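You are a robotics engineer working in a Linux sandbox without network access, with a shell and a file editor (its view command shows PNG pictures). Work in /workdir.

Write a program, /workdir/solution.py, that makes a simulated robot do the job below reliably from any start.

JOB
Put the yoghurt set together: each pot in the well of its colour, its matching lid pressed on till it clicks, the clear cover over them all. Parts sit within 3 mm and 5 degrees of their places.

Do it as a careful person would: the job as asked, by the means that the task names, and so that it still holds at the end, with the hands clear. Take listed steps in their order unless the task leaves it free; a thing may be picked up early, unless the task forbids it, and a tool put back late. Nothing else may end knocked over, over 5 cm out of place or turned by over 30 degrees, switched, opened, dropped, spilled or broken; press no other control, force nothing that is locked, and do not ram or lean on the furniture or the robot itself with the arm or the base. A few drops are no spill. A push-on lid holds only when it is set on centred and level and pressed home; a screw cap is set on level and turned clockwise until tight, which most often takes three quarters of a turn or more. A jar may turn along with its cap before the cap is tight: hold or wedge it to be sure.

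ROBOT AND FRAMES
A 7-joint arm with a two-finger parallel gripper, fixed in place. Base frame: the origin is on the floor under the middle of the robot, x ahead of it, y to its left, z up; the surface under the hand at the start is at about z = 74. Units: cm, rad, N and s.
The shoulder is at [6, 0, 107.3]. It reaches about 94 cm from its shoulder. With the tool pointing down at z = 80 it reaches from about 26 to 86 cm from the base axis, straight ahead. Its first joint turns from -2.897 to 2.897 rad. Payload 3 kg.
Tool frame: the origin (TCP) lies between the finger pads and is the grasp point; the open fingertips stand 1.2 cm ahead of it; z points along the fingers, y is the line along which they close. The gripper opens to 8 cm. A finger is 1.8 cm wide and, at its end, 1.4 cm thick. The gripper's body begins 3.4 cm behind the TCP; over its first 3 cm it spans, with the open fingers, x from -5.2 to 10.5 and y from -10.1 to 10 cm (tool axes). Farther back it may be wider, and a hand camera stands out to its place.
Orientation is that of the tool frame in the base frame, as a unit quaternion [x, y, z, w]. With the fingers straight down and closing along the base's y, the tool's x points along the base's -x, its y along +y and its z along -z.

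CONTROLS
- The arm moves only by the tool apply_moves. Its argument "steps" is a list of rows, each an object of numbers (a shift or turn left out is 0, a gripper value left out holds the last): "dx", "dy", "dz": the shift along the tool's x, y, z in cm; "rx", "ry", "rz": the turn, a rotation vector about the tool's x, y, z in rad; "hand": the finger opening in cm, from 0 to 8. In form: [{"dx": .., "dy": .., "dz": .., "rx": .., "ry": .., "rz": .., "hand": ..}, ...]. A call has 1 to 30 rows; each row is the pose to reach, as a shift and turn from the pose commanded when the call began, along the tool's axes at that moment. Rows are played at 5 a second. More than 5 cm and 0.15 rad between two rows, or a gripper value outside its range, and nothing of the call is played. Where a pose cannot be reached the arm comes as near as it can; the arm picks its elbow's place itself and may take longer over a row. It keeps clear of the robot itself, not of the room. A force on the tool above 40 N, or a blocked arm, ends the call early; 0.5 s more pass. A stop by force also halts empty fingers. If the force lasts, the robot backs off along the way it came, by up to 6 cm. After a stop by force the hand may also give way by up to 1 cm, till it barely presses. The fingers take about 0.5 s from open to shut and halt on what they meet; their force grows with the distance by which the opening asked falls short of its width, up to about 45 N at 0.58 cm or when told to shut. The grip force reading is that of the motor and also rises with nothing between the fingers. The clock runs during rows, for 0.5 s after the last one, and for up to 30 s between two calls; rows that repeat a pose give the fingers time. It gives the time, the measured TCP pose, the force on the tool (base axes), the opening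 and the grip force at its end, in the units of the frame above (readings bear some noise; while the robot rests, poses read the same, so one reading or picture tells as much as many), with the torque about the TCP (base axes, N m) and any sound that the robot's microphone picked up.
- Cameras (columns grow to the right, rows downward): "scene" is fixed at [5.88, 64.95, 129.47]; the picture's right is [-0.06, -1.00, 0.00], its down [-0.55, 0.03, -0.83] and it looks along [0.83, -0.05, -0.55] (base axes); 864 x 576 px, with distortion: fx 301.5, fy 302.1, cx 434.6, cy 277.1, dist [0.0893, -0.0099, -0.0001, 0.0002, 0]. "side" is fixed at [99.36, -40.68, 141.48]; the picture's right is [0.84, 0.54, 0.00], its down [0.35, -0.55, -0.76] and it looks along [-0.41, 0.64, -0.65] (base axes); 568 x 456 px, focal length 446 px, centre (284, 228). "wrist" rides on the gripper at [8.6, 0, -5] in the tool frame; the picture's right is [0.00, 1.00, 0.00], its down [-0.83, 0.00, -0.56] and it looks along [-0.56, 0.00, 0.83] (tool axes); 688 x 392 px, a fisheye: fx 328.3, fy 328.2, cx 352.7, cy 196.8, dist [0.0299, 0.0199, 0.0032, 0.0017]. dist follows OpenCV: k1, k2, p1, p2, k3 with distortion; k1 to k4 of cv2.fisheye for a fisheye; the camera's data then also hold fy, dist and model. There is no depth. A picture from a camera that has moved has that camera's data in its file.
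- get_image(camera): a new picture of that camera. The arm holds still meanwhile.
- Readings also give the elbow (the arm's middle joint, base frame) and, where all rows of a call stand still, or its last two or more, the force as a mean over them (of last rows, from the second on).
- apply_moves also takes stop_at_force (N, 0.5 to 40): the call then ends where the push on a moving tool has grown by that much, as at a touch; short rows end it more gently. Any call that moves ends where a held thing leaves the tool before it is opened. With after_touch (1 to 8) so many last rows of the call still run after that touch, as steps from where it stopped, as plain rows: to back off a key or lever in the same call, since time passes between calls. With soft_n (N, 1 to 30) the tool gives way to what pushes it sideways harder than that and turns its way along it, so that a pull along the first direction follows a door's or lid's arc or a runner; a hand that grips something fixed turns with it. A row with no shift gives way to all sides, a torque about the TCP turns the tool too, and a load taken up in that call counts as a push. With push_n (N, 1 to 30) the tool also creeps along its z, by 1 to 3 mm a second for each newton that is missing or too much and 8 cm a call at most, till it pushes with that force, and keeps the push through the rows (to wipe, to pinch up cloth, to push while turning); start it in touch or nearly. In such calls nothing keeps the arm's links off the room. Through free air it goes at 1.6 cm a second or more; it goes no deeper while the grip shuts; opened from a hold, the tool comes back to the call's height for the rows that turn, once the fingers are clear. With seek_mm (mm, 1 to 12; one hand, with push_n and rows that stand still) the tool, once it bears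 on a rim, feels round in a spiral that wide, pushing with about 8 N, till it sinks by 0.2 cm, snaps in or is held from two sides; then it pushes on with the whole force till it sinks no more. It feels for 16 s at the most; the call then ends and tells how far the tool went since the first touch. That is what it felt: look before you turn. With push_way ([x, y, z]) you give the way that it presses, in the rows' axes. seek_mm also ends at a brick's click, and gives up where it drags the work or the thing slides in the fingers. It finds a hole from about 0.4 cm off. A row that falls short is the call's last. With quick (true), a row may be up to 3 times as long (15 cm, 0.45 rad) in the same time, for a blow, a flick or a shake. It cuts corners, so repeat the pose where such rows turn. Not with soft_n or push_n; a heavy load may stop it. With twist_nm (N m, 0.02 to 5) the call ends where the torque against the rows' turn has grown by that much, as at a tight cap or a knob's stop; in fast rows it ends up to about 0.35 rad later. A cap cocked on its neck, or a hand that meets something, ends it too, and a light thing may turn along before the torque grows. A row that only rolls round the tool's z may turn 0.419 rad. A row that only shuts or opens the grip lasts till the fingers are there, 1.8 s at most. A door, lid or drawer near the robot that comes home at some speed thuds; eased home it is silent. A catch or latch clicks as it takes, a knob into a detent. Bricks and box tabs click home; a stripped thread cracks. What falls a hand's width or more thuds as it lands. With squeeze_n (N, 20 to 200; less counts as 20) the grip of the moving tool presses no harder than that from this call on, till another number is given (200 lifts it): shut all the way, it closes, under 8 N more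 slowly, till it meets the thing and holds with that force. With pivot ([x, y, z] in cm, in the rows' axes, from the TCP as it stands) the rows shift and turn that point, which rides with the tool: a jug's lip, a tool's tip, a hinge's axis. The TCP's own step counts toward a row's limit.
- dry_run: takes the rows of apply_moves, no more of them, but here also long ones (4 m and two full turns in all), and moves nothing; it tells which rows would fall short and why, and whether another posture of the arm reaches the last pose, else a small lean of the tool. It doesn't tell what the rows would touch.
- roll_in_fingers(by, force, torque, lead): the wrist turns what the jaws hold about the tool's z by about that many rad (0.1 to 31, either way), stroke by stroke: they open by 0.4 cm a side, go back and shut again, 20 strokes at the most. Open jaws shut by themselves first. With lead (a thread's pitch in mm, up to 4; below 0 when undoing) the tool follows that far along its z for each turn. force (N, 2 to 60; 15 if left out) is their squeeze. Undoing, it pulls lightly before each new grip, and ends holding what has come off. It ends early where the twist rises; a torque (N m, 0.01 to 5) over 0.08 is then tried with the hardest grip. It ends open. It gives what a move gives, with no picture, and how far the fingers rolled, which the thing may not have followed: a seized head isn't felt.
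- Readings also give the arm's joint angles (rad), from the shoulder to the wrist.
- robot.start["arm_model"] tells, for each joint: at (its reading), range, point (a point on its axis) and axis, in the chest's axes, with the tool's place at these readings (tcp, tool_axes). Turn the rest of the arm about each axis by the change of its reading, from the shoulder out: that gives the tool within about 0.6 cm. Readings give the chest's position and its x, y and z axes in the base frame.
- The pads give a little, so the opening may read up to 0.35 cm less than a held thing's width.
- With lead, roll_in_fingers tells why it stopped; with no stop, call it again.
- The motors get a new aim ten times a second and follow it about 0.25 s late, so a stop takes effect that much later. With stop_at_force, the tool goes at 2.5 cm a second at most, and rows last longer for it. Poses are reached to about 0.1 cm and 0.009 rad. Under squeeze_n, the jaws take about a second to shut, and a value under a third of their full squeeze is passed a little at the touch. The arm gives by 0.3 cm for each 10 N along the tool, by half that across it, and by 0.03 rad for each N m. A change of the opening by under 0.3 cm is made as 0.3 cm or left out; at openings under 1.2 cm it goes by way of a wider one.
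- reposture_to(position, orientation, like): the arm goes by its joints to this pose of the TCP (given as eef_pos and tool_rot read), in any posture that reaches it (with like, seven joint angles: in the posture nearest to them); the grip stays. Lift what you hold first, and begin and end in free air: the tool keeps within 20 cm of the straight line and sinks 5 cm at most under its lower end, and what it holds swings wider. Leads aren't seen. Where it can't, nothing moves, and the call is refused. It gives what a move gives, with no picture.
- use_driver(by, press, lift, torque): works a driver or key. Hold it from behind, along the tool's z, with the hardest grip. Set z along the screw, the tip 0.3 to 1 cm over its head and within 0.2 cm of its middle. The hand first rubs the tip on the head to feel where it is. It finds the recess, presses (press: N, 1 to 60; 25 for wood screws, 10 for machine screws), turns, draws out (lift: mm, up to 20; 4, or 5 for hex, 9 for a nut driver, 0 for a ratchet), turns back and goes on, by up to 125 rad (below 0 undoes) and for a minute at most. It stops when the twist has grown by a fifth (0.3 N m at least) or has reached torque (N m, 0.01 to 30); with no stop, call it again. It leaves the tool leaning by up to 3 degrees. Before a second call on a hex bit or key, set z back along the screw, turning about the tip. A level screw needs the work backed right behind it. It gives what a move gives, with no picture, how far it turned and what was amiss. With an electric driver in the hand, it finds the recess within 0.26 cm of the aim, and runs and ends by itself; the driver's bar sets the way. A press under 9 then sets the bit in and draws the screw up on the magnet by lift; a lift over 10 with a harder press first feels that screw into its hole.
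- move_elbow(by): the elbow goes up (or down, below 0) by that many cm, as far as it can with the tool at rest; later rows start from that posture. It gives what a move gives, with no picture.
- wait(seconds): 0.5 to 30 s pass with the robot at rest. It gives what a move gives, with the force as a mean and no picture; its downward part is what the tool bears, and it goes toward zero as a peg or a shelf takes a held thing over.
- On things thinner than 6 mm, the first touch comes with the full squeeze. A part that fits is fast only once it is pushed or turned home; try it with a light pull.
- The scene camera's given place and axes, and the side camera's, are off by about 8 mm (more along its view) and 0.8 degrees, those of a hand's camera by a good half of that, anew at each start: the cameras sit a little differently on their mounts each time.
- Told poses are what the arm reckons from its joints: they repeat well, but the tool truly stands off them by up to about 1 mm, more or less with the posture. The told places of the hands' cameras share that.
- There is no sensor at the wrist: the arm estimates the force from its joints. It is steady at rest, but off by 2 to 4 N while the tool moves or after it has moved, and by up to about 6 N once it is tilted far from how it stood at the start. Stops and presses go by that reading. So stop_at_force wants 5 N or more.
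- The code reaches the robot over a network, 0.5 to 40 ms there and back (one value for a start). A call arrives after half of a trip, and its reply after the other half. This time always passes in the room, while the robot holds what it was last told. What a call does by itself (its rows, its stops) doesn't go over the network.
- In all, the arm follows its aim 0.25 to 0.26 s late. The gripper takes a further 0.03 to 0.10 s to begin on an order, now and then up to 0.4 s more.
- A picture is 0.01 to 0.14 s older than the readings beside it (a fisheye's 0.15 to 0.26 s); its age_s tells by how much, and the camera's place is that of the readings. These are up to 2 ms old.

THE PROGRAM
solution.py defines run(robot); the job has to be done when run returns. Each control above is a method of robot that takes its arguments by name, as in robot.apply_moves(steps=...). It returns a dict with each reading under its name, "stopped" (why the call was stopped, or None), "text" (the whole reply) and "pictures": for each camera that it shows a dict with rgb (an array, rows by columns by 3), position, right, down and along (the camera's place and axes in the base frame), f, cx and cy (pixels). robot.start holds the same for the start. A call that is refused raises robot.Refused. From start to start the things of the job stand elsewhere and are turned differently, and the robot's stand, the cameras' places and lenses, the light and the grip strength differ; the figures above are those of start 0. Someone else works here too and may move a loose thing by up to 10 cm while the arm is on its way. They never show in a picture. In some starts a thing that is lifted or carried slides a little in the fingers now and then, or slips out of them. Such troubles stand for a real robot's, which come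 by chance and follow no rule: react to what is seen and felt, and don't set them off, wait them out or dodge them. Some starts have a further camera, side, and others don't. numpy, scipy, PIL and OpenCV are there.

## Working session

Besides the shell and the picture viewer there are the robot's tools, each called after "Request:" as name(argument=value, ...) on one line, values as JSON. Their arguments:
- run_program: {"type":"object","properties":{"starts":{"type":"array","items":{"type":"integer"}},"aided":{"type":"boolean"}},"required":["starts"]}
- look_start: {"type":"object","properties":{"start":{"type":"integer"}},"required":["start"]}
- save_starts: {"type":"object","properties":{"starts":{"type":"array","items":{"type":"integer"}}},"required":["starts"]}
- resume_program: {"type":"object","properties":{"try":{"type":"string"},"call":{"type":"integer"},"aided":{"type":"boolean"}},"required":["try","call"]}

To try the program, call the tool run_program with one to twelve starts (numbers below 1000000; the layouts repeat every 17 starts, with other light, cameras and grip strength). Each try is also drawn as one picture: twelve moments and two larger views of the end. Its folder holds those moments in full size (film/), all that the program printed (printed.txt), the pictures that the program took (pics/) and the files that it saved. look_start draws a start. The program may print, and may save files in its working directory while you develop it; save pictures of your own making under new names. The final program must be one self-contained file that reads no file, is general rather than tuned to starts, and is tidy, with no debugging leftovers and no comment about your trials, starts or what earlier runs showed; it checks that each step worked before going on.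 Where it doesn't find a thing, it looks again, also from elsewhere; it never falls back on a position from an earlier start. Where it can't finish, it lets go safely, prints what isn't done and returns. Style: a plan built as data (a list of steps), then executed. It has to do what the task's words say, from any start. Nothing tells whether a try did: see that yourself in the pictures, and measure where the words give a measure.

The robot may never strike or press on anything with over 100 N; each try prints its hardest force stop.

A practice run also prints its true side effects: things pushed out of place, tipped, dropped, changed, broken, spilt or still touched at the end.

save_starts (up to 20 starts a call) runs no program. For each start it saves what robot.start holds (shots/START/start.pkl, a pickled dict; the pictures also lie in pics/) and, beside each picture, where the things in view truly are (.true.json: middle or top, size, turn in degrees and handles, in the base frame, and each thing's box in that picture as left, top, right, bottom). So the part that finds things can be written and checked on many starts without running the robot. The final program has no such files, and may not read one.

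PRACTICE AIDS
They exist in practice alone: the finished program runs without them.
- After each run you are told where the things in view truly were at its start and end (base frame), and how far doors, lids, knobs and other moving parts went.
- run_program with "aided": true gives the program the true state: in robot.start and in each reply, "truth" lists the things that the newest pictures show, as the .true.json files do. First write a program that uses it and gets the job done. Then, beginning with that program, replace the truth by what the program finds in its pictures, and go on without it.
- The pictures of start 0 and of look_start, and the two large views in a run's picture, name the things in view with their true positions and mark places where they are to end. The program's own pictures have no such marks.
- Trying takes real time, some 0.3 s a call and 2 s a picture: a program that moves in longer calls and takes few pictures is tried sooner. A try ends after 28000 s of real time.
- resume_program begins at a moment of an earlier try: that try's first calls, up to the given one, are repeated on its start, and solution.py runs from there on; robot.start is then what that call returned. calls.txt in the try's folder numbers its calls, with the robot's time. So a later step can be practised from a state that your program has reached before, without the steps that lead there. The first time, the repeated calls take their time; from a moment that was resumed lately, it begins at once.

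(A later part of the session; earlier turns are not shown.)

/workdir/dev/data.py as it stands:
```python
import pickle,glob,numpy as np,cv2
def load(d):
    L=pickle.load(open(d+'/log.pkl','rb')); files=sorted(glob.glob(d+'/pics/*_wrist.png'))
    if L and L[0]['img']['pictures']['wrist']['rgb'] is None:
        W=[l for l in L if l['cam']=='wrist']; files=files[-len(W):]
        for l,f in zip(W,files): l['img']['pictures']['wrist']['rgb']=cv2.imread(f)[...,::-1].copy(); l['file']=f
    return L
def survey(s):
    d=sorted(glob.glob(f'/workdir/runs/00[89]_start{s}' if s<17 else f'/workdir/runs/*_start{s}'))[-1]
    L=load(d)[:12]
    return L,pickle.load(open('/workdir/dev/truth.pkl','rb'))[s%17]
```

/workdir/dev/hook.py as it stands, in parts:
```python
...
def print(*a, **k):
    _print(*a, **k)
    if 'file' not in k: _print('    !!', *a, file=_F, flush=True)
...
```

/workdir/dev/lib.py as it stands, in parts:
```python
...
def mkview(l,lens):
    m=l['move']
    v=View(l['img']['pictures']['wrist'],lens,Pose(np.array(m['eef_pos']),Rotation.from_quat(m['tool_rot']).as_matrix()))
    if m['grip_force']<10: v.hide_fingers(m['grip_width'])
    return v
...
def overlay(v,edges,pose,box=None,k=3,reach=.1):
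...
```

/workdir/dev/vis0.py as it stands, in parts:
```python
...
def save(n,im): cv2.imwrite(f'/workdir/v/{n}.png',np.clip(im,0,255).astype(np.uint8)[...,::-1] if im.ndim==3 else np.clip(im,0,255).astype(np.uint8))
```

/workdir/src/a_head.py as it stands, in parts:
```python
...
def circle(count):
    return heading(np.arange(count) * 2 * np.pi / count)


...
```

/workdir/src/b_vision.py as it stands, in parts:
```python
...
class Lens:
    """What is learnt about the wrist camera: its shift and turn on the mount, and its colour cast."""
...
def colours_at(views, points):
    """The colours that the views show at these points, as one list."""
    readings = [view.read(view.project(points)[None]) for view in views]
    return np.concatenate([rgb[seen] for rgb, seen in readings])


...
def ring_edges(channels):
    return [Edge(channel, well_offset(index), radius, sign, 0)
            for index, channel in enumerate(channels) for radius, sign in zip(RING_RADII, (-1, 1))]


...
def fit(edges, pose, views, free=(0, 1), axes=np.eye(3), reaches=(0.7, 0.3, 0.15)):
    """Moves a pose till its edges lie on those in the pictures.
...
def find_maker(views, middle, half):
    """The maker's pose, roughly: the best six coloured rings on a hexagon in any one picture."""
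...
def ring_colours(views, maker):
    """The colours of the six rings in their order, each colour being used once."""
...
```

Request:
run_program(starts=[42,43,39,40,45,52,51,49], aided=true)

```text
start 42: the program ran to its end; ended at 393 s after 200 calls; force stops 0; side effects: none; picture: runs/014_start42/film.png
truly, at the start (base frame, cm): yoghurt maker middle [55.5, 33.6, 76.7], turned -31.0 degrees; red stoneware pot middle [41.4, 22.5, 77.5], turned 157.0 degrees; orange stoneware pot middle [45.9, 55.5, 77.5], turned 138.0 degrees; yellow stoneware pot middle [21.8, 40.6, 77.5], turned -85.0 degrees; green stoneware pot middle [23.3, 61.2, 77.5], turned 76.0 degrees; blue stoneware pot middle [37.0, 72.6, 77.5], turned -135.0 degrees; purple stoneware pot middle [39.7, 60.6, 77.5], turned -27.0 degrees; clear dome cover middle [86.9, 20.5, 78.9], turned -32.0 degrees; red pot lid middle [59.1, 9.1, 74.7], turned 179.0 degrees; orange pot lid middle [14.1, 46.0, 74.7], turned -56.0 degrees; yellow pot lid middle [38.9, 49.6, 74.7], turned -31.0 degrees; green pot lid middle [75.2, 2.0, 74.7], turned -156.0 degrees; blue pot lid middle [70.6, 9.9, 74.7], turned -33.0 degrees; purple pot lid middle [36.6, 37.3, 74.7], turned 80.0 degrees
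truly, at the end (base frame, cm): yoghurt maker middle [55.5, 33.6, 76.7], turned -31.0 degrees; red stoneware pot middle [49.3, 30.2, 80.8], turned 164.0 degrees; orange stoneware pot middle [55.4, 26.5, 80.8], turned 31.0 degrees; yellow stoneware pot middle [61.7, 29.9, 80.8], turned -126.0 degrees; green stoneware pot middle [61.9, 37.0, 80.8], turned 35.0 degrees; blue stoneware pot middle [55.7, 40.7, 80.8], turned 133.0 degrees; purple stoneware pot middle [49.4, 37.3, 80.8], turned -24.0 degrees; clear dome cover middle [55.6, 33.6, 83.4], turned -24.0 degrees; red pot lid middle [49.3, 30.2, 84.0], turned -92.0 degrees; orange pot lid middle [55.4, 26.5, 84.0], turned -97.0 degrees; yellow pot lid middle [61.7, 29.9, 84.0], turned -146.0 degrees; green pot lid middle [61.9, 37.0, 84.0], turned -135.0 degrees; blue pot lid middle [55.7, 40.7, 84.0], turned 79.0 degrees; purple pot lid middle [49.4, 37.3, 84.0], turned 117.0 degrees
set the red pot in its well: something has been moved
The set is together.
real 633 s, cpu 21 s, calls 199, pictures 56
VERDICT ok

start 43: the program ran to its end; ended at 375 s after 185 calls; force stops 0; side effects: none; picture: runs/014_start43/film.png
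truly, at the start (base frame, cm): yoghurt maker middle [55.1, 19.7, 76.7], turned -55.0 degrees; red stoneware pot middle [30.7, 45.3, 77.5], turned -52.0 degrees; orange stoneware pot middle [25.1, 39.1, 77.5], turned -95.0 degrees; yellow stoneware pot middle [28.7, 61.6, 77.5], turned 166.0 degrees; green stoneware pot middle [32.1, 23.3, 77.5], turned 30.0 degrees; blue stoneware pot middle [53.1, -1.9, 77.5], turned -76.0 degrees; purple stoneware pot middle [68.3, 33.1, 77.5], turned 59.0 degrees; clear dome cover middle [78.1, -0.4, 78.9], turned -53.0 degrees; red pot lid middle [56.4, -12.0, 74.7], turned 35.0 degrees; orange pot lid middle [44.1, 65.9, 74.7], turned -68.0 degrees; yellow pot lid middle [47.6, 37.0, 74.7], turned 30.0 degrees; green pot lid middle [63.6, -9.1, 74.7], turned -56.0 degrees; blue pot lid middle [79.4, -23.9, 74.7], turned 122.0 degrees; purple pot lid middle [50.1, 54.8, 74.7], turned -168.0 degrees
truly, at the end (base frame, cm): yoghurt maker middle [55.1, 19.7, 76.7], turned -55.0 degrees; red stoneware pot middle [47.9, 19.1, 80.8], turned -84.0 degrees; orange stoneware pot middle [52.1, 13.2, 80.8], turned -143.0 degrees; yellow stoneware pot middle [59.2, 13.8, 80.8], turned 172.0 degrees; green stoneware pot middle [62.4, 20.3, 80.8], turned 8.0 degrees; blue stoneware pot middle [58.2, 26.2, 80.8], turned -64.0 degrees; purple stoneware pot middle [51.0, 25.6, 80.8], turned 90.0 degrees; clear dome cover middle [55.2, 19.7, 83.4], turned -53.0 degrees; red pot lid middle [47.9, 19.1, 84.0], turned 130.0 degrees; orange pot lid middle [52.1, 13.2, 84.0], turned -159.0 degrees; yellow pot lid middle [59.2, 13.8, 84.0], turned 97.0 degrees; green pot lid middle [62.4, 20.3, 84.0], turned 2.0 degrees; blue pot lid middle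 [58.2, 26.2, 84.0], turned 155.0 degrees; purple pot lid middle [51.0, 25.6, 84.0], turned 106.0 degrees
The set is together.
real 610 s, cpu 18 s, calls 184, pictures 52
VERDICT ok

start 39: the program ran to its end; ended at 517 s after 256 calls; force stops 0; side effects: none; picture: runs/014_start39/film.png
truly, at the start (base frame, cm): yoghurt maker middle [57.8, 45.9, 76.7], turned -31.0 degrees; red stoneware pot middle [27.5, 43.8, 77.5], turned 89.0 degrees; orange stoneware pot middle [49.2, 64.3, 77.5], turned -34.0 degrees; yellow stoneware pot middle [16.1, 54.3, 77.5], turned -78.0 degrees; green stoneware pot middle [44.7, 81.4, 77.5], turned 51.0 degrees; blue stoneware pot middle [39.8, 36.2, 77.5], turned -127.0 degrees; purple stoneware pot middle [38.5, 47.9, 77.5], turned 119.0 degrees; clear dome cover middle [85.4, 32.5, 78.9], turned -37.0 degrees; red pot lid middle [74.9, 16.3, 74.7], turned -9.0 degrees; orange pot lid middle [36.7, 70.1, 74.7], turned 164.0 degrees; yellow pot lid middle [23.4, 64.2, 74.7], turned -68.0 degrees; green pot lid middle [83.7, 12.6, 74.7], turned 61.0 degrees; blue pot lid middle [55.5, 26.3, 74.7], turned 56.0 degrees; purple pot lid middle [31.4, 58.2, 74.7], turned 53.0 degrees
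truly, at the end (base frame, cm): yoghurt maker middle [57.8, 45.9, 76.7], turned -31.0 degrees; red stoneware pot middle [51.6, 42.5, 80.8], turned 68.0 degrees; orange stoneware pot middle [57.7, 38.8, 80.8], turned -99.0 degrees; yellow stoneware pot middle [64.0, 42.2, 80.8], turned -121.0 degrees; green stoneware pot middle [64.2, 49.4, 80.8], turned -62.0 degrees; blue stoneware pot middle [58.1, 53.2, 80.8], turned 2.0 degrees; purple stoneware pot middle [51.7, 49.7, 80.8], turned 162.0 degrees; clear dome cover middle [57.9, 46.0, 83.4], turned -6.0 degrees; red pot lid middle [51.6, 42.5, 84.0], turned 74.0 degrees; orange pot lid middle [57.7, 38.8, 84.0], turned -155.0 degrees; yellow pot lid middle [64.0, 42.2, 84.0], turned -77.0 degrees; green pot lid middle [64.2, 49.4, 84.0], turned 65.0 degrees; blue pot lid middle [58.1, 53.2, 84.0], turned 126.0 degrees; purple pot lid middle [51.7, 49.7, 84.0], turned 92.0 degrees
set the blue pot in its well: the blue pot slipped out of the fingers
press the yellow lid on: the fingers missed the yellow lid
press the yellow lid on: something has been moved
The set is together.
real 789 s, cpu 40 s, calls 255, pictures 71
VERDICT ok

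start 40: the program ran to its end; ended at 396 s after 201 calls; force stops 0; side effects: none; picture: runs/014_start40/film.png
truly, at the start (base frame, cm): yoghurt maker middle [47.5, 32.3, 76.7], turned 142.0 degrees; red stoneware pot middle [11.2, 62.2, 77.5], turned -136.0 degrees; orange stoneware pot middle [42.2, 59.6, 77.5], turned 170.0 degrees; yellow stoneware pot middle [20.4, 67.7, 77.5], turned -171.0 degrees; green stoneware pot middle [47.3, 78.6, 77.5], turned 178.0 degrees; blue stoneware pot middle [64.9, 44.7, 77.5], turned 2.0 degrees; purple stoneware pot middle [55.7, 49.9, 77.5], turned 37.0 degrees; clear dome cover middle [79.5, 25.9, 78.9], turned -34.0 degrees; red pot lid middle [58.3, 16.3, 74.7], turned -23.0 degrees; orange pot lid middle [9.9, 45.1, 74.7], turned -91.0 degrees; yellow pot lid middle [26.3, 33.5, 74.7], turned 38.0 degrees; green pot lid middle [77.1, 5.1, 74.7], turned -46.0 degrees; blue pot lid middle [64.9, 12.1, 74.7], turned -124.0 degrees; purple pot lid middle [28.1, 51.9, 74.7], turned -170.0 degrees
truly, at the end (base frame, cm): yoghurt maker middle [47.5, 32.3, 76.7], turned 142.0 degrees; red stoneware pot middle [54.2, 35.1, 80.8], turned 175.0 degrees; orange stoneware pot middle [48.5, 39.6, 80.8], turned 149.0 degrees; yellow stoneware pot middle [41.9, 36.9, 80.8], turned 157.0 degrees; green stoneware pot middle [40.9, 29.7, 80.8], turned 91.0 degrees; blue stoneware pot middle [46.4, 25.2, 80.8], turned -39.0 degrees; purple stoneware pot middle [53.3, 27.9, 80.8], turned -54.0 degrees; clear dome cover middle [47.5, 32.4, 83.4], turned -4.0 degrees; red pot lid middle [54.2, 35.1, 84.0], turned -56.0 degrees; orange pot lid middle [48.5, 39.6, 84.0], turned 175.0 degrees; yellow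 pot lid middle [41.9, 36.9, 84.0], turned -45.0 degrees; green pot lid middle [40.9, 29.7, 84.0], turned 20.0 degrees; blue pot lid middle [46.4, 25.2, 84.0], turned -161.0 degrees; purple pot lid middle [53.3, 27.9, 84.0], turned 86.0 degrees
set the green pot in its well: something has been moved
The set is together.
real 625 s, cpu 19 s, calls 200, pictures 56
VERDICT ok

start 45: the program ran to its end; ended at 376 s after 185 calls; force stops 0; side effects: none; picture: runs/014_start45/film.png
truly, at the start (base frame, cm): yoghurt maker middle [71.1, 15.9, 76.7], turned -49.0 degrees; red stoneware pot middle [69.9, 38.9, 77.5], turned -147.0 degrees; orange stoneware pot middle [42.8, 29.6, 77.5], turned 88.0 degrees; yellow stoneware pot middle [32.1, 47.8, 77.5], turned 37.0 degrees; green stoneware pot middle [61.7, 56.1, 77.5], turned -142.0 degrees; blue stoneware pot middle [61.0, 45.1, 77.5], turned -166.0 degrees; purple stoneware pot middle [33.9, 34.7, 77.5], turned -112.0 degrees; clear dome cover middle [94.5, -1.5, 78.9], turned 141.0 degrees; red pot lid middle [52.0, 10.1, 74.7], turned 38.0 degrees; orange pot lid middle [52.4, 58.2, 74.7], turned 137.0 degrees; yellow pot lid middle [58.8, 33.8, 74.7], turned -26.0 degrees; green pot lid middle [85.8, -19.3, 74.7], turned 121.0 degrees; blue pot lid middle [71.4, -9.8, 74.7], turned 149.0 degrees; purple pot lid middle [52.3, 41.1, 74.7], turned -67.0 degrees
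truly, at the end (base frame, cm): yoghurt maker middle [71.1, 15.9, 76.7], turned -49.0 degrees; red stoneware pot middle [64.0, 14.5, 80.8], turned -101.0 degrees; orange stoneware pot middle [68.8, 9.1, 80.8], turned 57.0 degrees; yellow stoneware pot middle [75.9, 10.6, 80.8], turned 43.0 degrees; green stoneware pot middle [78.2, 17.4, 80.8], turned 180.0 degrees; blue stoneware pot middle [73.5, 22.8, 80.8], turned 126.0 degrees; purple stoneware pot middle [66.4, 21.4, 80.8], turned -143.0 degrees; clear dome cover middle [71.1, 16.0, 83.4], turned 155.0 degrees; red pot lid middle [64.0, 14.5, 84.0], turned 86.0 degrees; orange pot lid middle [68.8, 9.1, 84.0], turned 100.0 degrees; yellow pot lid middle [75.9, 10.6, 84.0], turned -61.0 degrees; green pot lid middle [78.2, 17.4, 84.0], turned -159.0 degrees; blue pot lid middle [73.5, 22.8, 84.0], turned 107.0 degrees; purple pot lid middle [66.4, 21.4, 84.0], turned -153.0 degrees
The set is together.
real 618 s, cpu 18 s, calls 184, pictures 52
VERDICT ok

start 52: the program ran to its end; ended at 433 s after 216 calls; force stops 0; side effects: none; picture: runs/014_start52/film.png
truly, at the start (base frame, cm): yoghurt maker middle [63.4, 13.0, 76.7], turned -56.0 degrees; red stoneware pot middle [71.8, 31.3, 77.5], turned -102.0 degrees; orange stoneware pot middle [60.8, 32.3, 77.5], turned 46.0 degrees; yellow stoneware pot middle [38.9, 44.7, 77.5], turned -46.0 degrees; green stoneware pot middle [71.4, 47.2, 77.5], turned 151.0 degrees; blue stoneware pot middle [48.9, 3.6, 77.5], turned 149.0 degrees; purple stoneware pot middle [38.0, 24.4, 77.5], turned 99.0 degrees; clear dome cover middle [83.6, -6.5, 78.9], turned -48.0 degrees; red pot lid middle [61.2, -11.6, 74.7], turned 5.0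 degrees; orange pot lid middle [32.3, 32.0, 74.7], turned 96.0 degrees; yellow pot lid middle [46.9, 35.4, 74.7], turned 37.0 degrees; green pot lid middle [87.5, -26.0, 74.7], turned 39.0 degrees; blue pot lid middle [71.6, -21.3, 74.7], turned -15.0 degrees; purple pot lid middle [67.8, 55.6, 74.7], turned 26.0 degrees
truly, at the end (base frame, cm): yoghurt maker middle [63.4, 13.0, 76.7], turned -57.0 degrees; red stoneware pot middle [56.3, 12.6, 80.8], turned -38.0 degrees; orange stoneware pot middle [60.2, 6.7, 80.8], turned 57.0 degrees; yellow stoneware pot middle [67.4, 7.1, 80.8], turned -92.0 degrees; green stoneware pot middle [70.7, 13.5, 80.8], turned 69.0 degrees; blue stoneware pot middle [66.7, 19.5, 80.8], turned 162.0 degrees; purple stoneware pot middle [59.5, 19.1, 80.8], turned 81.0 degrees; clear dome cover middle [63.6, 13.0, 83.4], turned -43.0 degrees; red pot lid middle [56.3, 12.6, 84.0], turned 89.0 degrees; orange pot lid middle [60.2, 6.7, 84.0], turned 111.0 degrees; yellow pot lid middle [67.4, 7.1, 84.0], turned 61.0 degrees; green pot lid middle [70.7, 13.5, 84.0], turned -30.0 degrees; blue pot lid middle [66.7, 19.5, 84.0], turned 73.0 degrees; purple pot lid middle [59.5, 19.1, 84.0], turned 10.0 degrees
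set the blue pot in its well: the blue pot doesn't go home
The set is together.
real 685 s, cpu 21 s, calls 215, pictures 57
VERDICT ok

start 51: the program ran to its end; ended at 412 s after 203 calls; force stops 0; side effects: none; picture: runs/014_start51/film.png
truly, at the start (base frame, cm): yoghurt maker middle [64.1, 33.5, 76.7], turned 139.0 degrees; red stoneware pot middle [39.5, 36.8, 77.5], turned -168.0 degrees; orange stoneware pot middle [55.1, 63.1, 77.5], turned 166.0 degrees; yellow stoneware pot middle [43.6, 57.4, 77.5], turned 57.0 degrees; green stoneware pot middle [56.0, 74.1, 77.5], turned 102.0 degrees; blue stoneware pot middle [30.6, 57.9, 77.5], turned 120.0 degrees; purple stoneware pot middle [53.2, 54.7, 77.5], turned 45.0 degrees; clear dome cover middle [88.0, 15.5, 78.9], turned -46.0 degrees; red pot lid middle [69.6, 5.3, 74.7], turned 111.0 degrees; orange pot lid middle [31.1, 42.5, 74.7], turned 145.0 degrees; yellow pot lid middle [39.0, 48.1, 74.7], turned -31.0 degrees; green pot lid middle [83.4, -5.1, 74.7], turned 114.0 degrees; blue pot lid middle [59.2, 14.5, 74.7], turned -137.0 degrees; purple pot lid middle [52.1, 19.7, 74.7], turned 58.0 degrees
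truly, at the end (base frame, cm): yoghurt maker middle [64.1, 33.5, 76.7], turned 139.0 degrees; red stoneware pot middle [71.0, 36.0, 80.8], turned 174.0 degrees; orange stoneware pot middle [65.4, 40.7, 80.8], turned 137.0 degrees; yellow stoneware pot middle [58.7, 38.3, 80.8], turned 19.0 degrees; green stoneware pot middle [57.4, 31.2, 80.8], turned -15.0 degrees; blue stoneware pot middle [62.8, 26.5, 80.8], turned 77.0 degrees; purple stoneware pot middle [69.6, 28.8, 80.8], turned 20.0 degrees; clear dome cover middle [64.2, 33.5, 83.4], turned -45.0 degrees; red pot lid middle [71.0, 36.0, 84.0], turned -149.0 degrees; orange pot lid middle [65.4, 40.7, 84.0], turned 155.0 degrees; yellow pot lid middle [58.7, 38.3, 84.0], turned -10.0 degrees; green pot lid middle [57.4, 31.2, 84.0], turned 143.0 degrees; blue pot lid middle [62.8, 26.5, 84.0], turned 175.0 degrees; purple pot lid middle [69.6, 28.8, 84.0], turned 86.0 degrees
The set is together.
real 703 s, cpu 19 s, calls 202, pictures 54
VERDICT ok

start 49: the program ran to its end; ended at 1095 s after 688 calls; force stops 0; side effects: none; picture: runs/014_start49/film.png
truly, at the start (base frame, cm): yoghurt maker middle [69.2, 30.4, 76.7], turned -44.0 degrees; red stoneware pot middle [58.7, 46.4, 77.5], turned 94.0 degrees; orange stoneware pot middle [81.4, 43.6, 77.5], turned 128.0 degrees; yellow stoneware pot middle [31.7, 55.5, 77.5], turned -129.0 degrees; green stoneware pot middle [40.8, 65.2, 77.5], turned -153.0 degrees; blue stoneware pot middle [51.4, 36.5, 77.5], turned -122.0 degrees; purple stoneware pot middle [62.1, 56.5, 77.5], turned 112.0 degrees; clear dome cover middle [90.9, 15.2, 78.9], turned -39.0 degrees; red pot lid middle [64.9, 10.4, 74.7], turned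 -164.0 degrees; orange pot lid middle [36.0, 42.3, 74.7], turned -95.0 degrees; yellow pot lid middle [73.9, 50.2, 74.7], turned 121.0 degrees; green pot lid middle [86.8, -9.9, 74.7], turned 56.0 degrees; blue pot lid middle [83.3, -1.6, 74.7], turned 150.0 degrees; purple pot lid middle [45.0, 46.2, 74.7], turned -136.0 degrees
truly, at the end (base frame, cm): yoghurt maker middle [69.2, 30.4, 76.7], turned -44.0 degrees; red stoneware pot middle [62.4, 28.4, 80.8], turned 96.0 degrees; orange stoneware pot middle [67.5, 23.5, 80.8], turned -95.0 degrees; yellow stoneware pot middle [74.5, 25.4, 80.8], turned -173.0 degrees; green stoneware pot middle [76.3, 32.4, 80.8], turned 170.0 degrees; blue stoneware pot middle [71.0, 37.4, 80.8], turned 85.0 degrees; purple stoneware pot middle [64.1, 35.5, 80.8], turned 35.0 degrees; clear dome cover middle [83.5, 4.2, 78.9], turned 43.0 degrees; red pot lid middle [62.4, 28.4, 84.0], turned -96.0 degrees; orange pot lid middle [67.5, 23.5, 84.0], turned -129.0 degrees; yellow pot lid middle [74.5, 25.4, 84.0], turned -61.0 degrees; green pot lid middle [76.3, 32.4, 84.0], turned 174.0 degrees; blue pot lid middle [71.0, 37.4, 84.0], turned 70.0 degrees; purple pot lid middle [64.1, 35.5, 84.0], turned 143.0 degrees
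set the blue pot in its well: something has been moved
set the blue pot in its well: something has been moved
set the yellow pot in its well: something has been moved
set the green pot in its well: something has been moved
set the purple pot in its well: something has been moved
set the orange pot in its well: something has been moved
set the orange pot in its well: something has been moved
press the orange lid on: something has been moved
press the purple lid on: something has been moved
press the green lid on: the fingers missed the green lid
press the yellow lid on: the fingers missed the yellow lid
put the cover on: something has been moved
put the cover on: the cover doesn't stay in line
put the cover on: the cover doesn't stay in line
put the cover on: the cover doesn't stay in line
put the cover on: the cover doesn't stay in line
put the cover on: the maker is not in sight
put the cover on: the cover doesn't stay in line
put the cover on: the cover doesn't stay in line
put the cover on: the cover doesn't stay in line
put the cover on: the cover doesn't stay in line
put the cover on: the cover doesn't stay in line
put the cover on: the cover doesn't stay in line
Not done: put the cover on
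real 1772 s, cpu 99 s, calls 687, pictures 278
VERDICT [('cover', [14.3, -26.2, -4.5], 0)]
```

```bash
cd /workdir && grep -n -E '^\s+(#|!!|TRUE)' runs/014_start49/moves.txt | cut -c1-150 | head -75
```

```text
28:    # calibration 0.57 [68.69, 30.52, 79.08] [0.1, -0.19, 0.65, -0.01, 0.0, 0.01]
29:    # found cover [90.28, 15.43, 83.38] 0.68 2.77
30:    # found red pot [58.24, 46.34, 80.58] 0.89 1.58
31:    # found orange pot [80.68, 43.55, 80.58] 0.81 1.39
32:    # found yellow pot [31.22, 55.26, 80.58] 0.84 1.73
33:    # found green pot [40.24, 64.91, 80.58] 0.87 5.72
34:    # found blue pot [50.97, 36.5, 80.58] 0.94 6.40
35:    # found purple pot [61.55, 56.39, 80.58] 0.83 0.94
36:    # found red lid [64.47, 10.42, 75.08] 0.97 0.47
37:    # found orange lid [35.54, 41.94, 75.08] 0.99 1.35
38:    # found yellow lid [73.3, 50.13, 75.08] 0.97 2.22
39:    # found green lid [86.37, -9.52, 75.08] 1.00 3.76
40:    # found blue lid [82.93, -1.35, 75.08] 1.00 2.11
41:    # found purple lid [44.53, 45.99, 75.08] 0.96 0.05
42:    # take blue pot blue pot 1.66 [57.93, 0.68, 79.58, 2.53, 0.0] [70.38, 37.52, 83.88]
45:    # check blue pot True 0.86 207 [0.98, -0.1, 0.0]
46:    # check orange lid False 0.93 41 [1.1, 0.17, 0.0]
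47:    # check purple lid False 0.99 66 [1.04, -0.06, 0.0]
48:    !! set the blue pot in its well: something has been moved
49:    # take blue pot blue pot 1.66 [58.63, 0.67, 79.58, 2.53, 0.0] [70.38, 37.52, 83.88]
52:    # check red pot False 0.93 145 [0.94, -0.1, 0.0]
53:    # check blue pot True 0.87 203 [-0.02, 0.01, 0.0]
54:    # check orange lid False 0.86 36 [-0.01, 0.02, 0.0]
55:    # check purple lid False 0.97 62 [-0.02, 0.02, 0.0]
56:    !! set the blue pot in its well: something has been moved
57:    # take blue pot blue pot 1.66 [58.62, 0.67, 79.58, 2.53, 0.0] [70.38, 37.52, 83.88]
60:    # check blue pot True 0.83 195 [0.02, 0.01, 0.0]
61:    # check orange lid False 0.88 37 [0.02, 0.03, 0.0]
62:    # check purple lid False 0.95 62 [0.0, 0.01, 0.0]
68:    TRUE blue stoneware pot [51.4, 36.5, 77.5] -> [69.9, 37.4, 89.5] tilt 1
69:    # held blue pot 0.66 166 [-0.07, 0.26, 0.07] 0.01
70:    # grip [-0.1, 0.24, -0.93]
71:    # maker 0.17 118 [0.05, 0.03, 0.0]
74:    TRUE blue stoneware pot [69.9, 37.4, 89.5] -> [59.6, 17.1, 103.0] tilt 1
75:    # held blue pot 0.78 199 [-0.17, 0.01, 0.12] 0.01
76:    # grip [-0.18, 0.24, -0.89]
79:    TRUE blue stoneware pot [59.6, 17.1, 103.0] -> [50.9, 22.5, 103.0] tilt 0
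80:    # held blue pot 0.74 187 [-0.02, -0.02, 0.06] 0.01
81:    # grip [-0.16, 0.23, -0.88]
84:    TRUE blue stoneware pot [50.9, 22.5, 103.0] -> [57.6, 35.0, 103.0] tilt 0
85:    # held blue pot 0.85 215 [-0.03, 0.0, 0.04] 0.01
86:    # grip [-0.12, 0.22, -0.9]
87:    # maker again 0.93 817 [-0.0, -0.01, 0.0]
90:    TRUE blue stoneware pot [57.6, 35.0, 103.0] -> [70.9, 37.4, 89.7] tilt 1
91:    # held blue pot 0.83 208 [-0.07, 0.02, 0.06] 0.01
92:    # grip [-0.12, 0.25, -0.91]
93:    # maker 0.90 537 [-0.03, 0.0, 0.0]
96:    # touch [0.04, -0.01, -0.15] [-2.3, 0.3, 6.7] 
100:    TRUE blue stoneware pot [70.9, 37.4, 89.7] -> [70.9, 37.4, 80.8] tilt 0
101:    # seated blue pot 0.84 150 [-0.03, -0.13, 0.0]
102:    # take yellow pot yellow pot 1.64 [60.75, 1.14, 79.58, 0.0, 0.0] [73.88, 25.55, 83.88]
106:    # check yellow pot True 0.82 197 [0.01, -0.1, 0.0]
107:    # check green pot False 0.73 107 [-0.06, -0.19, 0.0]
108:    # check purple lid False 0.99 66 [-1.1, 0.04, 0.0]
109:    !! set the yellow pot in its well: something has been moved
110:    # take yellow pot yellow pot 1.64 [60.67, 1.14, 79.58, 0.0, 0.0] [73.88, 25.55, 83.88]
113:    # check yellow pot True 0.86 201 [-0.01, 0.02, 0.0]
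114:    # check green pot False 0.83 123 [-0.08, -0.13, 0.0]
115:    # check purple lid False 0.98 65 [0.01, 0.01, 0.0]
120:    TRUE yellow stoneware pot [31.7, 55.5, 77.5] -> [74.2, 25.5, 89.6] tilt 0
121:    # held yellow pot 0.83 217 [-0.08, 0.16, 0.13] 0.01
122:    # grip [-0.02, 0.2, -0.87]
123:    # maker 0.92 526 [0.01, 0.02, 0.0]
126:    # touch [0.09, -0.03, -0.13] [-2.6, 0.2, 7.1] 
130:    TRUE yellow stoneware pot [74.2, 25.5, 89.6] -> [74.4, 25.4, 80.8] tilt 0
131:    # seated yellow pot 0.91 163 [-0.04, -0.09, 0.0]
132:    # take red pot red pot 1.64 [70.49, 0.72, 79.58, 1.11, 0.0] [61.76, 28.5, 83.88]
136:    # check red pot True 0.85 201 [-0.54, -0.32, 0.0]
137:    # check purple pot False 0.71 93 [0.42, -0.44, 0.0]
138:    # check orange lid False 0.98 44 [-0.56, -0.33, 0.0]
139:    # check yellow lid False 1.00 65 [0.37, -0.42, 0.0]
140:    # check purple lid False 0.97 61 [0.56, -0.36, 0.0]
145:    TRUE red stoneware pot [58.7, 46.4, 77.5] -> [61.8, 29.0, 89.6] tilt 0
146:    # held red pot 0.88 223 [-0.21, 0.3, 0.17] 0.01
147:    # grip [-0.2, 0.25, -0.87]
```

```bash
cd /workdir && n=$(grep -n 'take cover' runs/014_start49/moves.txt | head -1 | cut -d: -f1); tail -n +$((n-12)) runs/014_start49/moves.txt | grep -E '^\s+(#|!!|TRUE)|picture' | cut -c1-150 | head -60
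```

```text
    TRUE yellow pot lid [74.7, 25.4, 89.5] -> [74.5, 25.4, 84.0] tilt 0
    # seated yellow lid 0.84 85 [0.02, -0.11, 0.0]
287 picture 91
    # maker 0.93 181 [-0.02, 0.21, 0.0]
    # seated red lid 0.87 65 [0.13, -0.01, 0.0]
    # seated orange lid 0.89 64 [0.02, 0.13, 0.0]
    # seated yellow lid 0.85 53 [0.01, -0.07, 0.0]
    # seated green lid 0.90 52 [0.06, -0.02, 0.0]
    # seated blue lid 0.92 55 [0.07, -0.05, 0.0]
    # seated purple lid 0.81 55 [0.12, 0.02, 0.0]
    # take cover cover 1.58 [85.69, 0.18, 82.92, 2.63, 0.5] [68.66, 30.52, 87.88]
289 picture 92
    # check cover True 0.35 177 [1.23, -0.49, 0.0]
    !! put the cover on: something has been moved
291 picture 93
    # maker 0.96 170 [0.02, -0.01, 0.0]
    # seated red lid 0.83 62 [0.13, -0.0, 0.0]
    # seated orange lid 0.86 61 [0.03, 0.13, 0.0]
    # seated yellow lid 0.94 58 [0.06, -0.06, 0.0]
    # seated green lid 0.95 55 [0.1, -0.02, 0.0]
    # seated blue lid 0.90 55 [0.08, -0.04, 0.0]
    # seated purple lid 0.84 57 [0.11, 0.04, 0.0]
    # take cover cover 1.58 [86.82, 0.17, 82.92, 3.14, 0.5] [68.67, 30.51, 87.88]
293 picture 94
    # check cover True 0.49 244 [0.05, 0.26, 0.0]
298 picture 95
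    TRUE clear dome cover [90.9, 15.2, 78.9] -> [68.1, 30.2, 91.5] tilt 0
    # held cover 0.80 324 [0.25, 0.26, -0.07] 0.01
    # grip [0.37, 0.28, -0.51]
    # maker 0.24 57 [0.25, 0.01, 0.0]
300 picture 96
    TRUE clear dome cover [68.1, 30.2, 91.5] -> [50.3, 32.8, 101.8] tilt 29
    # held cover 0.74 302 [0.1, -0.06, 0.03] 0.01
    # grip [0.35, 0.23, -0.56]
302 picture 97
    TRUE clear dome cover [50.3, 32.8, 101.8] -> [68.2, 32.2, 101.8] tilt 29
    # held cover 0.73 298 [0.11, 0.01, 0.07] 0.01
    # grip [0.35, 0.25, -0.57]
304 picture 98
    TRUE clear dome cover [68.2, 32.2, 101.8] -> [65.2, 15.2, 101.8] tilt 29
    # held cover 0.65 266 [0.13, -0.01, 0.08] 0.01
    # grip [0.36, 0.25, -0.56]
    # maker again 0.37 564 [-0.01, 0.02, 0.0]
306 picture 99
    TRUE clear dome cover [65.2, 15.2, 101.8] -> [69.0, 29.8, 91.2] tilt 0
    # held cover 0.71 289 [0.07, -0.03, 0.09] 0.01
    # grip [0.31, 0.23, -0.55]
    # maker 0.36 77 [-0.07, -0.25, 0.0]
309 picture 100
    TRUE clear dome cover [69.0, 29.8, 91.2] -> [68.9, 23.1, 101.8] tilt 28
    # held cover 0.70 285 [0.19, 0.01, 0.05] 0.01
    # grip [0.38, 0.25, -0.58]
311 picture 101
    TRUE clear dome cover [68.9, 23.1, 101.8] -> [61.4, 17.6, 101.7] tilt 29
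    # held cover 0.69 281 [0.07, -0.03, 0.07] 0.01
    # grip [0.34, 0.22, -0.59]
313 picture 102
    TRUE clear dome cover [61.4, 17.6, 101.7] -> [52.6, 23.5, 101.8] tilt 28
    # held cover 0.70 286 [0.13, 0.03, 0.12] 0.01
    # grip [0.35, 0.25, -0.55]
```

```bash
cd /workdir && grep -H calibration runs/01[234]_start*/moves.txt | cut -c1-150; head -28 runs/014_start49/moves.txt | cut -c1-190; ls runs/014_start49/pics | head -20
```

```text
runs/012_start8/moves.txt:    # calibration 0.92 [55.48, 33.61, 79.49] [0.23, -0.03, -0.17, -0.0, 0.0, 0.0]
runs/013_start38/moves.txt:    # calibration 0.90 [40.33, 64.88, 79.48] [0.41, -0.11, 0.1, 0.0, 0.0, -0.0]
runs/013_start39/moves.txt:    # calibration 0.90 [57.87, 45.87, 79.61] [0.53, -0.28, -0.83, 0.0, -0.0, 0.01]
runs/013_start40/moves.txt:    # calibration 0.92 [47.48, 32.37, 79.39] [0.4, -0.12, 0.49, 0.0, -0.01, -0.0]
runs/013_start41/moves.txt:    # calibration 0.91 [61.03, 37.79, 79.47] [0.07, 0.3, 0.41, -0.0, 0.0, -0.0]
runs/013_start42/moves.txt:    # calibration 0.91 [55.57, 33.51, 79.54] [0.62, -0.1, 0.3, 0.0, 0.01, 0.0]
runs/013_start43/moves.txt:    # calibration 0.93 [55.11, 19.65, 79.55] [0.12, 0.25, 0.0, 0.0, 0.0, 0.0]
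runs/013_start44/moves.txt:    # calibration 0.94 [66.19, 7.59, 79.54] [-0.03, 0.05, 0.91, -0.0, 0.0, -0.01]
runs/013_start45/moves.txt:    # calibration 0.93 [71.04, 15.91, 79.46] [0.15, 0.13, 0.13, -0.01, -0.01, -0.0]
runs/014_start39/moves.txt:    # calibration 0.91 [57.88, 45.87, 79.56] [0.52, -0.3, -0.79, 0.0, -0.0, 0.01]
runs/014_start40/moves.txt:    # calibration 0.91 [47.48, 32.35, 79.47] [0.39, -0.09, 0.42, 0.0, -0.01, -0.0]
runs/014_start42/moves.txt:    # calibration 0.92 [55.55, 33.52, 79.54] [0.62, -0.12, 0.3, -0.0, 0.01, 0.0]
runs/014_start43/moves.txt:    # calibration 0.93 [55.1, 19.65, 79.54] [0.14, 0.24, 0.01, 0.0, 0.0, -0.0]
runs/014_start45/moves.txt:    # calibration 0.92 [71.03, 15.92, 79.55] [0.16, 0.15, 0.06, -0.01, -0.01, -0.01]
runs/014_start49/moves.txt:    # calibration 0.57 [68.69, 30.52, 79.08] [0.1, -0.19, 0.65, -0.01, 0.0, 0.01]
runs/014_start51/moves.txt:    # calibration 0.92 [64.14, 33.58, 79.6] [0.01, 0.1, -1.33, -0.0, -0.01, -0.01]
runs/014_start52/moves.txt:    # calibration 0.94 [63.41, 13.1, 79.54] [0.39, 0.41, 0.84, -0.0, 0.0, -0.0]
1 apply 22  t 5.0 [8.1, 29.94, 111.92] F [-0.4, 0.7, 1.1] g 8.0 0.0 q [0.96, -0.93, 0.43, 2.66, 0.34, 1.38, -0.34]   
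2 picture 0
3 move_ 0 {'by': 20} t 6.1 [8.11, 29.95, 111.92] F [-0.3, 1.5, 0.2] g 8.0 0.1 q [1.17, -0.87, 0.26, 2.67, 0.2, 1.33, -0.2]   
4 apply 9  t 8.4 [24.67, 23.45, 111.99] F [-1.5, 0.5, 0.9] g 8.0 0.0 q [0.82, -0.84, 0.06, 2.67, 0.05, 1.31, -0.05]   
5 picture 1
6 apply 9  t 10.8 [34.66, 8.87, 111.98] F [-0.9, -0.4, -0.6] g 8.0 0.2 q [0.48, -0.85, -0.14, 2.67, -0.11, 1.32, 0.11]   
7 picture 2
8 apply 9  t 13.1 [34.67, -8.87, 111.99] F [0.3, 0.2, 0.1] g 8.0 0.1 q [0.12, -0.89, -0.33, 2.66, -0.26, 1.35, 0.26]   
9 picture 3
10 move_ 0 {'by': 20} t 15.1 [34.68, -8.85, 111.98] F [0.3, 0.4, -0.3] g 8.0 0.0 q [0.01, -0.87, -0.24, 2.66, -0.19, 1.33, 0.19]   
11 apply 8  t 17.3 [60.45, -13.12, 110.01] F [-2.2, 0.5, 1.1] g 8.0 0.1 q [0.12, -0.09, -0.35, 2.15, -0.04, 0.88, 0.03]   
12 picture 4
13 apply 8  t 19.4 [60.61, 11.67, 110.06] F [-0.7, -0.9, 1.5] g 8.0 0.1 q [0.33, -0.09, -0.12, 2.15, -0.01, 0.88, 0.0]   
14 picture 5
15 apply 8  t 21.6 [50.17, 34.37, 109.97] F [-1.7, -0.7, 1.1] g 8.0 0.1 q [0.53, -0.09, 0.13, 2.15, 0.01, 0.87, -0.01]   
16 picture 6
17 apply 9  t 23.9 [33.24, 48.87, 109.98] F [0.3, -1.7, 1.4] g 8.0 0.1 q [0.72, -0.09, 0.33, 2.15, 0.04, 0.88, -0.03]   
18 picture 7
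19 apply 21  t 28.7 [67.84, 30.65, 94.65] F [-2.4, -1.1, 0.3] g 8.0 0.1 q [0.52, 0.56, -0.06, 1.61, 0.04, 0.98, 1.38]   
20 picture 8
21 apply 13  t 31.8 [67.81, 30.67, 94.5] F [-1.2, 0.0, 0.5] g 8.0 0.0 q [0.32, 0.56, 0.17, 1.61, -0.11, 0.98, 0.06]   
22 picture 9
23 apply 14  t 35.2 [67.82, 30.7, 94.5] F [-1.5, 0.4, 0.5] g 8.0 0.1 q [0.12, 0.6, 0.42, 1.59, -0.27, 1.02, -1.34]   
24 picture 10
25 move_ 0 {'by': 20} t 36.4 [67.83, 30.7, 94.51] F [-1.0, 0.9, -0.5] g 8.0 0.0 q [0.36, 0.56, 0.12, 1.6, -0.07, 0.99, -1.46]   
26 apply 15  t 39.9 [66.07, 29.86, 95.54] F [-0.9, -1.0, 1.0] g 8.0 0.0 q [0.06, 0.39, 0.38, 2.08, -0.48, 0.22, -2.79]   
27 picture 11
    # calibration 0.57 [68.69, 30.52, 79.08] [0.1, -0.19, 0.65, -0.01, 0.0, 0.01]
000_scene.json
000_scene.png
000_side.json
000_side.png
000_wrist.json
000_wrist.png
002_wrist.json
002_wrist.png
006_wrist.json
006_wrist.png
008_wrist.json
008_wrist.png
011_wrist.json
011_wrist.png
014_wrist.json
014_wrist.png
017_wrist.json
017_wrist.png
019_wrist.json
019_wrist.png
```

```bash
cd /workdir/dev && cat > t_cal.py <<'EOF'
from lib import *
from data import load
d=sys.argv[1]; L=load(d)[:12]; lens=Lens(); V=[mkview(l,lens) for l in L]
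mk=find_maker(V[:4],np.array([45,25,79.5]),60); print(mk.at,np.degrees(np.arctan2(mk.axes[1,0],mk.axes[0,0])))
T=[t for l in L for t in l['img']['truth'] if t['name']=='yoghurt maker']; print(T[0]['centre'],T[0]['yaw'])
deck=np.median(colours_at(V,mk.at+1.5*circle(8)),0); lens.gain=np.float32(deck.mean()/deck); print(deck)
w=ring_colours(V,mk); print(w)
pose=mk
for r in (1.0,.6,.3,.15,1.0,.6,.3,.15):
    res=fit(ring_edges(w),pose,V,(0,1,2,5,*range(6,12)),reaches=(r,)); pose=res.pose; lens.mount=res.mount
    print(r,res.share,pose.at,np.degrees(np.arctan2(pose.axes[1,0],pose.axes[0,0])),res.mount)
    if r==.15: print([round(fit(ring_edges(w),pose,[v],(5,),reaches=(.15,)).share,2) for v in V])
lens.mount=np.zeros(6)
save('cal',np.vstack([np.hstack([overlay(V[i+j],ring_edges(w),mk,k=1,reach=1.0) for j in (0,1)]) for i in (8,10)]))
EOF
python3 t_cal.py ../runs/014_start49; grep -n "def save" -A4 vis0.py
```

```text
[67.8 30.7 79.5] 18.0
[69.2, 30.4, 76.7] -44.0
[225.341 230.15  233.093]
['green', 'blue', 'purple', 'red', 'orange', 'yellow']
1.0 0.3407279029462738 [68.445 30.492 79.091] 16.66681868421719 [ 0.236 -0.365  0.401 -0.008 -0.004  0.005]
0.6 0.4927032661570535 [68.626 30.511 78.946] 16.43090260025885 [ 0.154 -0.329  0.701 -0.008 -0.001  0.006]
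0.3 0.552709531277226 [68.672 30.52  79.027] 16.413214458720585 [ 0.111 -0.241  0.685 -0.008  0.001  0.005]
0.15 0.5699337286362051 [68.687 30.52  79.083] 16.403004497179758 [ 0.096 -0.187  0.652 -0.007  0.001  0.005]
[np.float64(0.54), np.float64(0.66), np.float64(0.75), np.float64(0.57), np.float64(0.85), np.float64(0.91), np.float64(0.93), np.float64(0.93), np.float64(0.17), np.float64(0.97), np.float64(0.17), np.float64(0.23)]
1.0 0.6951666375850637 [69.226 30.531 79.154] 16.26444706196033 [-0.147  0.35   0.719 -0.005  0.001  0.008]
0.6 0.8788890841975743 [69.225 30.525 79.578] 16.25515567893386 [-0.151  0.55   0.42  -0.007  0.001  0.008]
0.3 0.9123946629213483 [69.225 30.525 79.572] 16.265822669333392 [-0.154  0.553  0.427 -0.007  0.001  0.008]
0.15 0.9127457865168539 [69.225 30.523 79.567] 16.263066661703338 [-0.154  0.554  0.43  -0.007  0.001  0.008]
[np.float64(0.78), np.float64(0.65), np.float64(0.73), np.float64(0.76), np.float64(0.88), np.float64(0.92), np.float64(0.93), np.float64(0.94), np.float64(0.98), np.float64(0.98), np.float64(1.0), np.float64(1.0)]
32:def save(n,im): cv2.imwrite(f'/workdir/v/{n}.png',np.clip(im,0,255).astype(np.uint8)[...,::-1] if im.ndim==3 else np.clip(im,0,255).astype(np.uint8))
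```

```bash
cd /workdir && cat > dev/stats.py <<'EOF'
import sys,re,glob,collections,numpy as np
S=collections.defaultdict(list)
for d in sys.argv[1:]:
    held=None
    for ln in open(d+'/moves.txt'):
        w=ln.split()
        if w[0]!='#': continue
        vec=[np.array(eval(v)) for v in re.findall(r'\[[^\]]*\]',ln)]
        k='cover' if 'cover' in w[2:3] else w[3] if len(w)>3 else ''
        num=[float(x) for x in re.sub(r'\[[^\]]*\]','',ln).split() if re.fullmatch(r'-?[\d.]+',x)]
        if w[1]=='held': held=k; S['held '+k+' share'].append(num[0]); S['held '+k+' tilt'].append(num[-1]); S['held '+k+' shift'].append(np.linalg.norm(vec[0]))
        if w[1]=='seated': S['seated '+k+(' (lid in hand)' if held=='lid' and k=='pot' else '')+' share'].append(num[0]); S['seated '+k+' off'].append(np.linalg.norm(vec[0]))
        if w[1]=='maker' and w[2]!='again': S[f'maker/{held} share'].append(num[0]); S[f'maker/{held} count'].append(num[1]); S[f'maker/{held} shift'].append(np.linalg.norm(vec[0]))
        if w[1]=='check': S[f'check {k} {"True" in w} share'].append(num[0]); S[f'check {k} shift'].append(np.linalg.norm(vec[0]))
        if w[1]=='touch': S[f'touch {held} z'].append(vec[0][2]); held=None
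        if w[1]=='press': S[f'press {num[0]} F'].append(vec[1][2])
        if w[1]=='calibration': S['cal'].append(num[0])
        if w[1]=='found': S[f'found {k}'].append(num[0]); S['hue gap'].append(num[1])
for k in sorted(S): v=np.sort(S[k]); print(f'{k:34s} n={len(v):3d}', v[:3].round(2), '%.2f'%np.median(v), v[-3:].round(2))
EOF
python3 dev/stats.py runs/014_start{39,40,42,43,45,51,52}
```

```text
cal                                n=  7 [0.91 0.91 0.92] 0.92 [0.92 0.93 0.94]
check cover False share            n=  1 [0.74] 0.74 [0.74]
check cover True share             n=  8 [0.93 0.94 0.94] 0.95 [0.96 0.96 0.98]
check cover shift                  n=  9 [0.07 0.07 0.12] 0.14 [0.25 0.26 0.35]
check lid False share              n= 76 [0.84 0.87 0.89] 0.98 [1. 1. 1.]
check lid True share               n= 45 [0.16 0.8  0.88] 0.98 [1. 1. 1.]
check lid shift                    n=121 [0.   0.   0.01] 0.06 [0.19 0.23 1.53]
check pot False share              n= 18 [0.76 0.81 0.82] 0.88 [0.94 0.95 0.97]
check pot True share               n= 50 [0.13 0.52 0.74] 0.92 [0.97 0.97 0.98]
check pot shift                    n= 68 [0.   0.01 0.02] 0.06 [0.39 0.97 1.06]
found cover                        n=  7 [0.61 0.63 0.63] 0.67 [0.7  0.71 0.72]
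found lid                          n= 43 [0.76 0.9  0.91] 0.97 [1. 1. 1.]
found pot                          n= 43 [0.68 0.73 0.76] 0.85 [0.94 0.96 0.96]
held cover share                   n=  8 [0.65 0.7  0.75] 0.76 [0.77 0.78 0.8 ]
held cover shift                   n=  8 [0.06 0.1  0.13] 0.15 [0.16 0.19 0.22]
held cover tilt                    n=  8 [0.   0.01 0.01] 0.01 [0.02 0.05 0.06]
held lid share                     n= 43 [0.8  0.84 0.87] 0.91 [0.95 0.95 0.97]
held lid shift                     n= 43 [0.02 0.02 0.02] 0.06 [0.21 0.21 0.26]
held lid tilt                      n= 43 [0.01 0.01 0.01] 0.01 [0.02 0.02 0.02]
held pot share                     n= 50 [0.61 0.64 0.64] 0.76 [0.85 0.9  0.93]
held pot shift                     n= 50 [0.01 0.01 0.02] 0.06 [0.17 0.2  0.45]
held pot tilt                      n= 50 [0. 0. 0.] 0.01 [0.04 0.12 0.15]
hue gap                            n= 93 [0.02 0.03 0.04] 1.98 [ 7.79  9.46 24.23]
maker/None count                   n=  7 [157. 163. 163.] 170.00 [170. 171. 202.]
maker/None share                   n=  7 [0.87 0.89 0.9 ] 0.92 [0.93 0.94 0.98]
maker/None shift                   n=  7 [0.01 0.04 0.04] 0.04 [0.07 0.07 0.17]
maker/cover count                  n=  7 [109. 118. 120.] 126.00 [126. 129. 131.]
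maker/cover share                  n=  7 [0.61 0.65 0.67] 0.67 [0.72 0.72 0.75]
maker/cover shift                  n=  7 [0.03 0.04 0.05] 0.06 [0.07 0.07 0.08]
maker/lid count                    n= 42 [187. 195. 199.] 259.50 [290. 295. 299.]
maker/lid share                    n= 42 [0.8  0.82 0.83] 0.87 [0.93 0.93 0.94]
maker/lid shift                    n= 42 [0.01 0.01 0.02] 0.04 [0.11 0.14 0.16]
maker/pot count                    n= 43 [260. 265. 267.] 417.00 [581. 610. 625.]
maker/pot share                    n= 43 [0.84 0.87 0.88] 0.96 [1. 1. 1.]
maker/pot shift                    n= 43 [0.01 0.01 0.02] 0.04 [0.09 0.1  0.1 ]
press 20.0 F                       n= 42 [-0.3 -0.3 -0.1] 2.40 [4.7 5.1 5.5]
press 32.0 F                       n=  6 [1.7 5.  5.3] 6.35 [ 7.4 27.9 32.7]
seated cover off                   n=  7 [0.   0.04 0.04] 0.05 [0.07 0.12 0.14]
seated cover share                 n=  7 [0.56 0.58 0.59] 0.59 [0.6  0.63 0.64]
seated lid off                     n= 84 [0.02 0.02 0.02] 0.09 [0.17 0.17 0.21]
seated lid share                   n= 84 [0.68 0.74 0.76] 0.86 [0.93 0.94 0.95]
seated pot (lid in hand) share     n= 42 [0.86 0.87 0.88] 0.94 [0.98 0.98 0.99]
seated pot off                     n= 84 [0.01 0.01 0.01] 0.07 [0.14 0.15 0.15]
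seated pot share                   n= 42 [0.85 0.86 0.88] 0.95 [0.99 1.   1.  ]
touch cover z                      n=  8 [-0.04 -0.01 -0.01] 0.01 [0.03 0.03 0.12]
touch lid z                        n= 43 [-0.01  0.1   0.11] 0.16 [0.22 0.24 0.25]
touch pot z                        n= 48 [-0.08 -0.07 -0.07] 0.00 [0.22 0.3  1.69]
```

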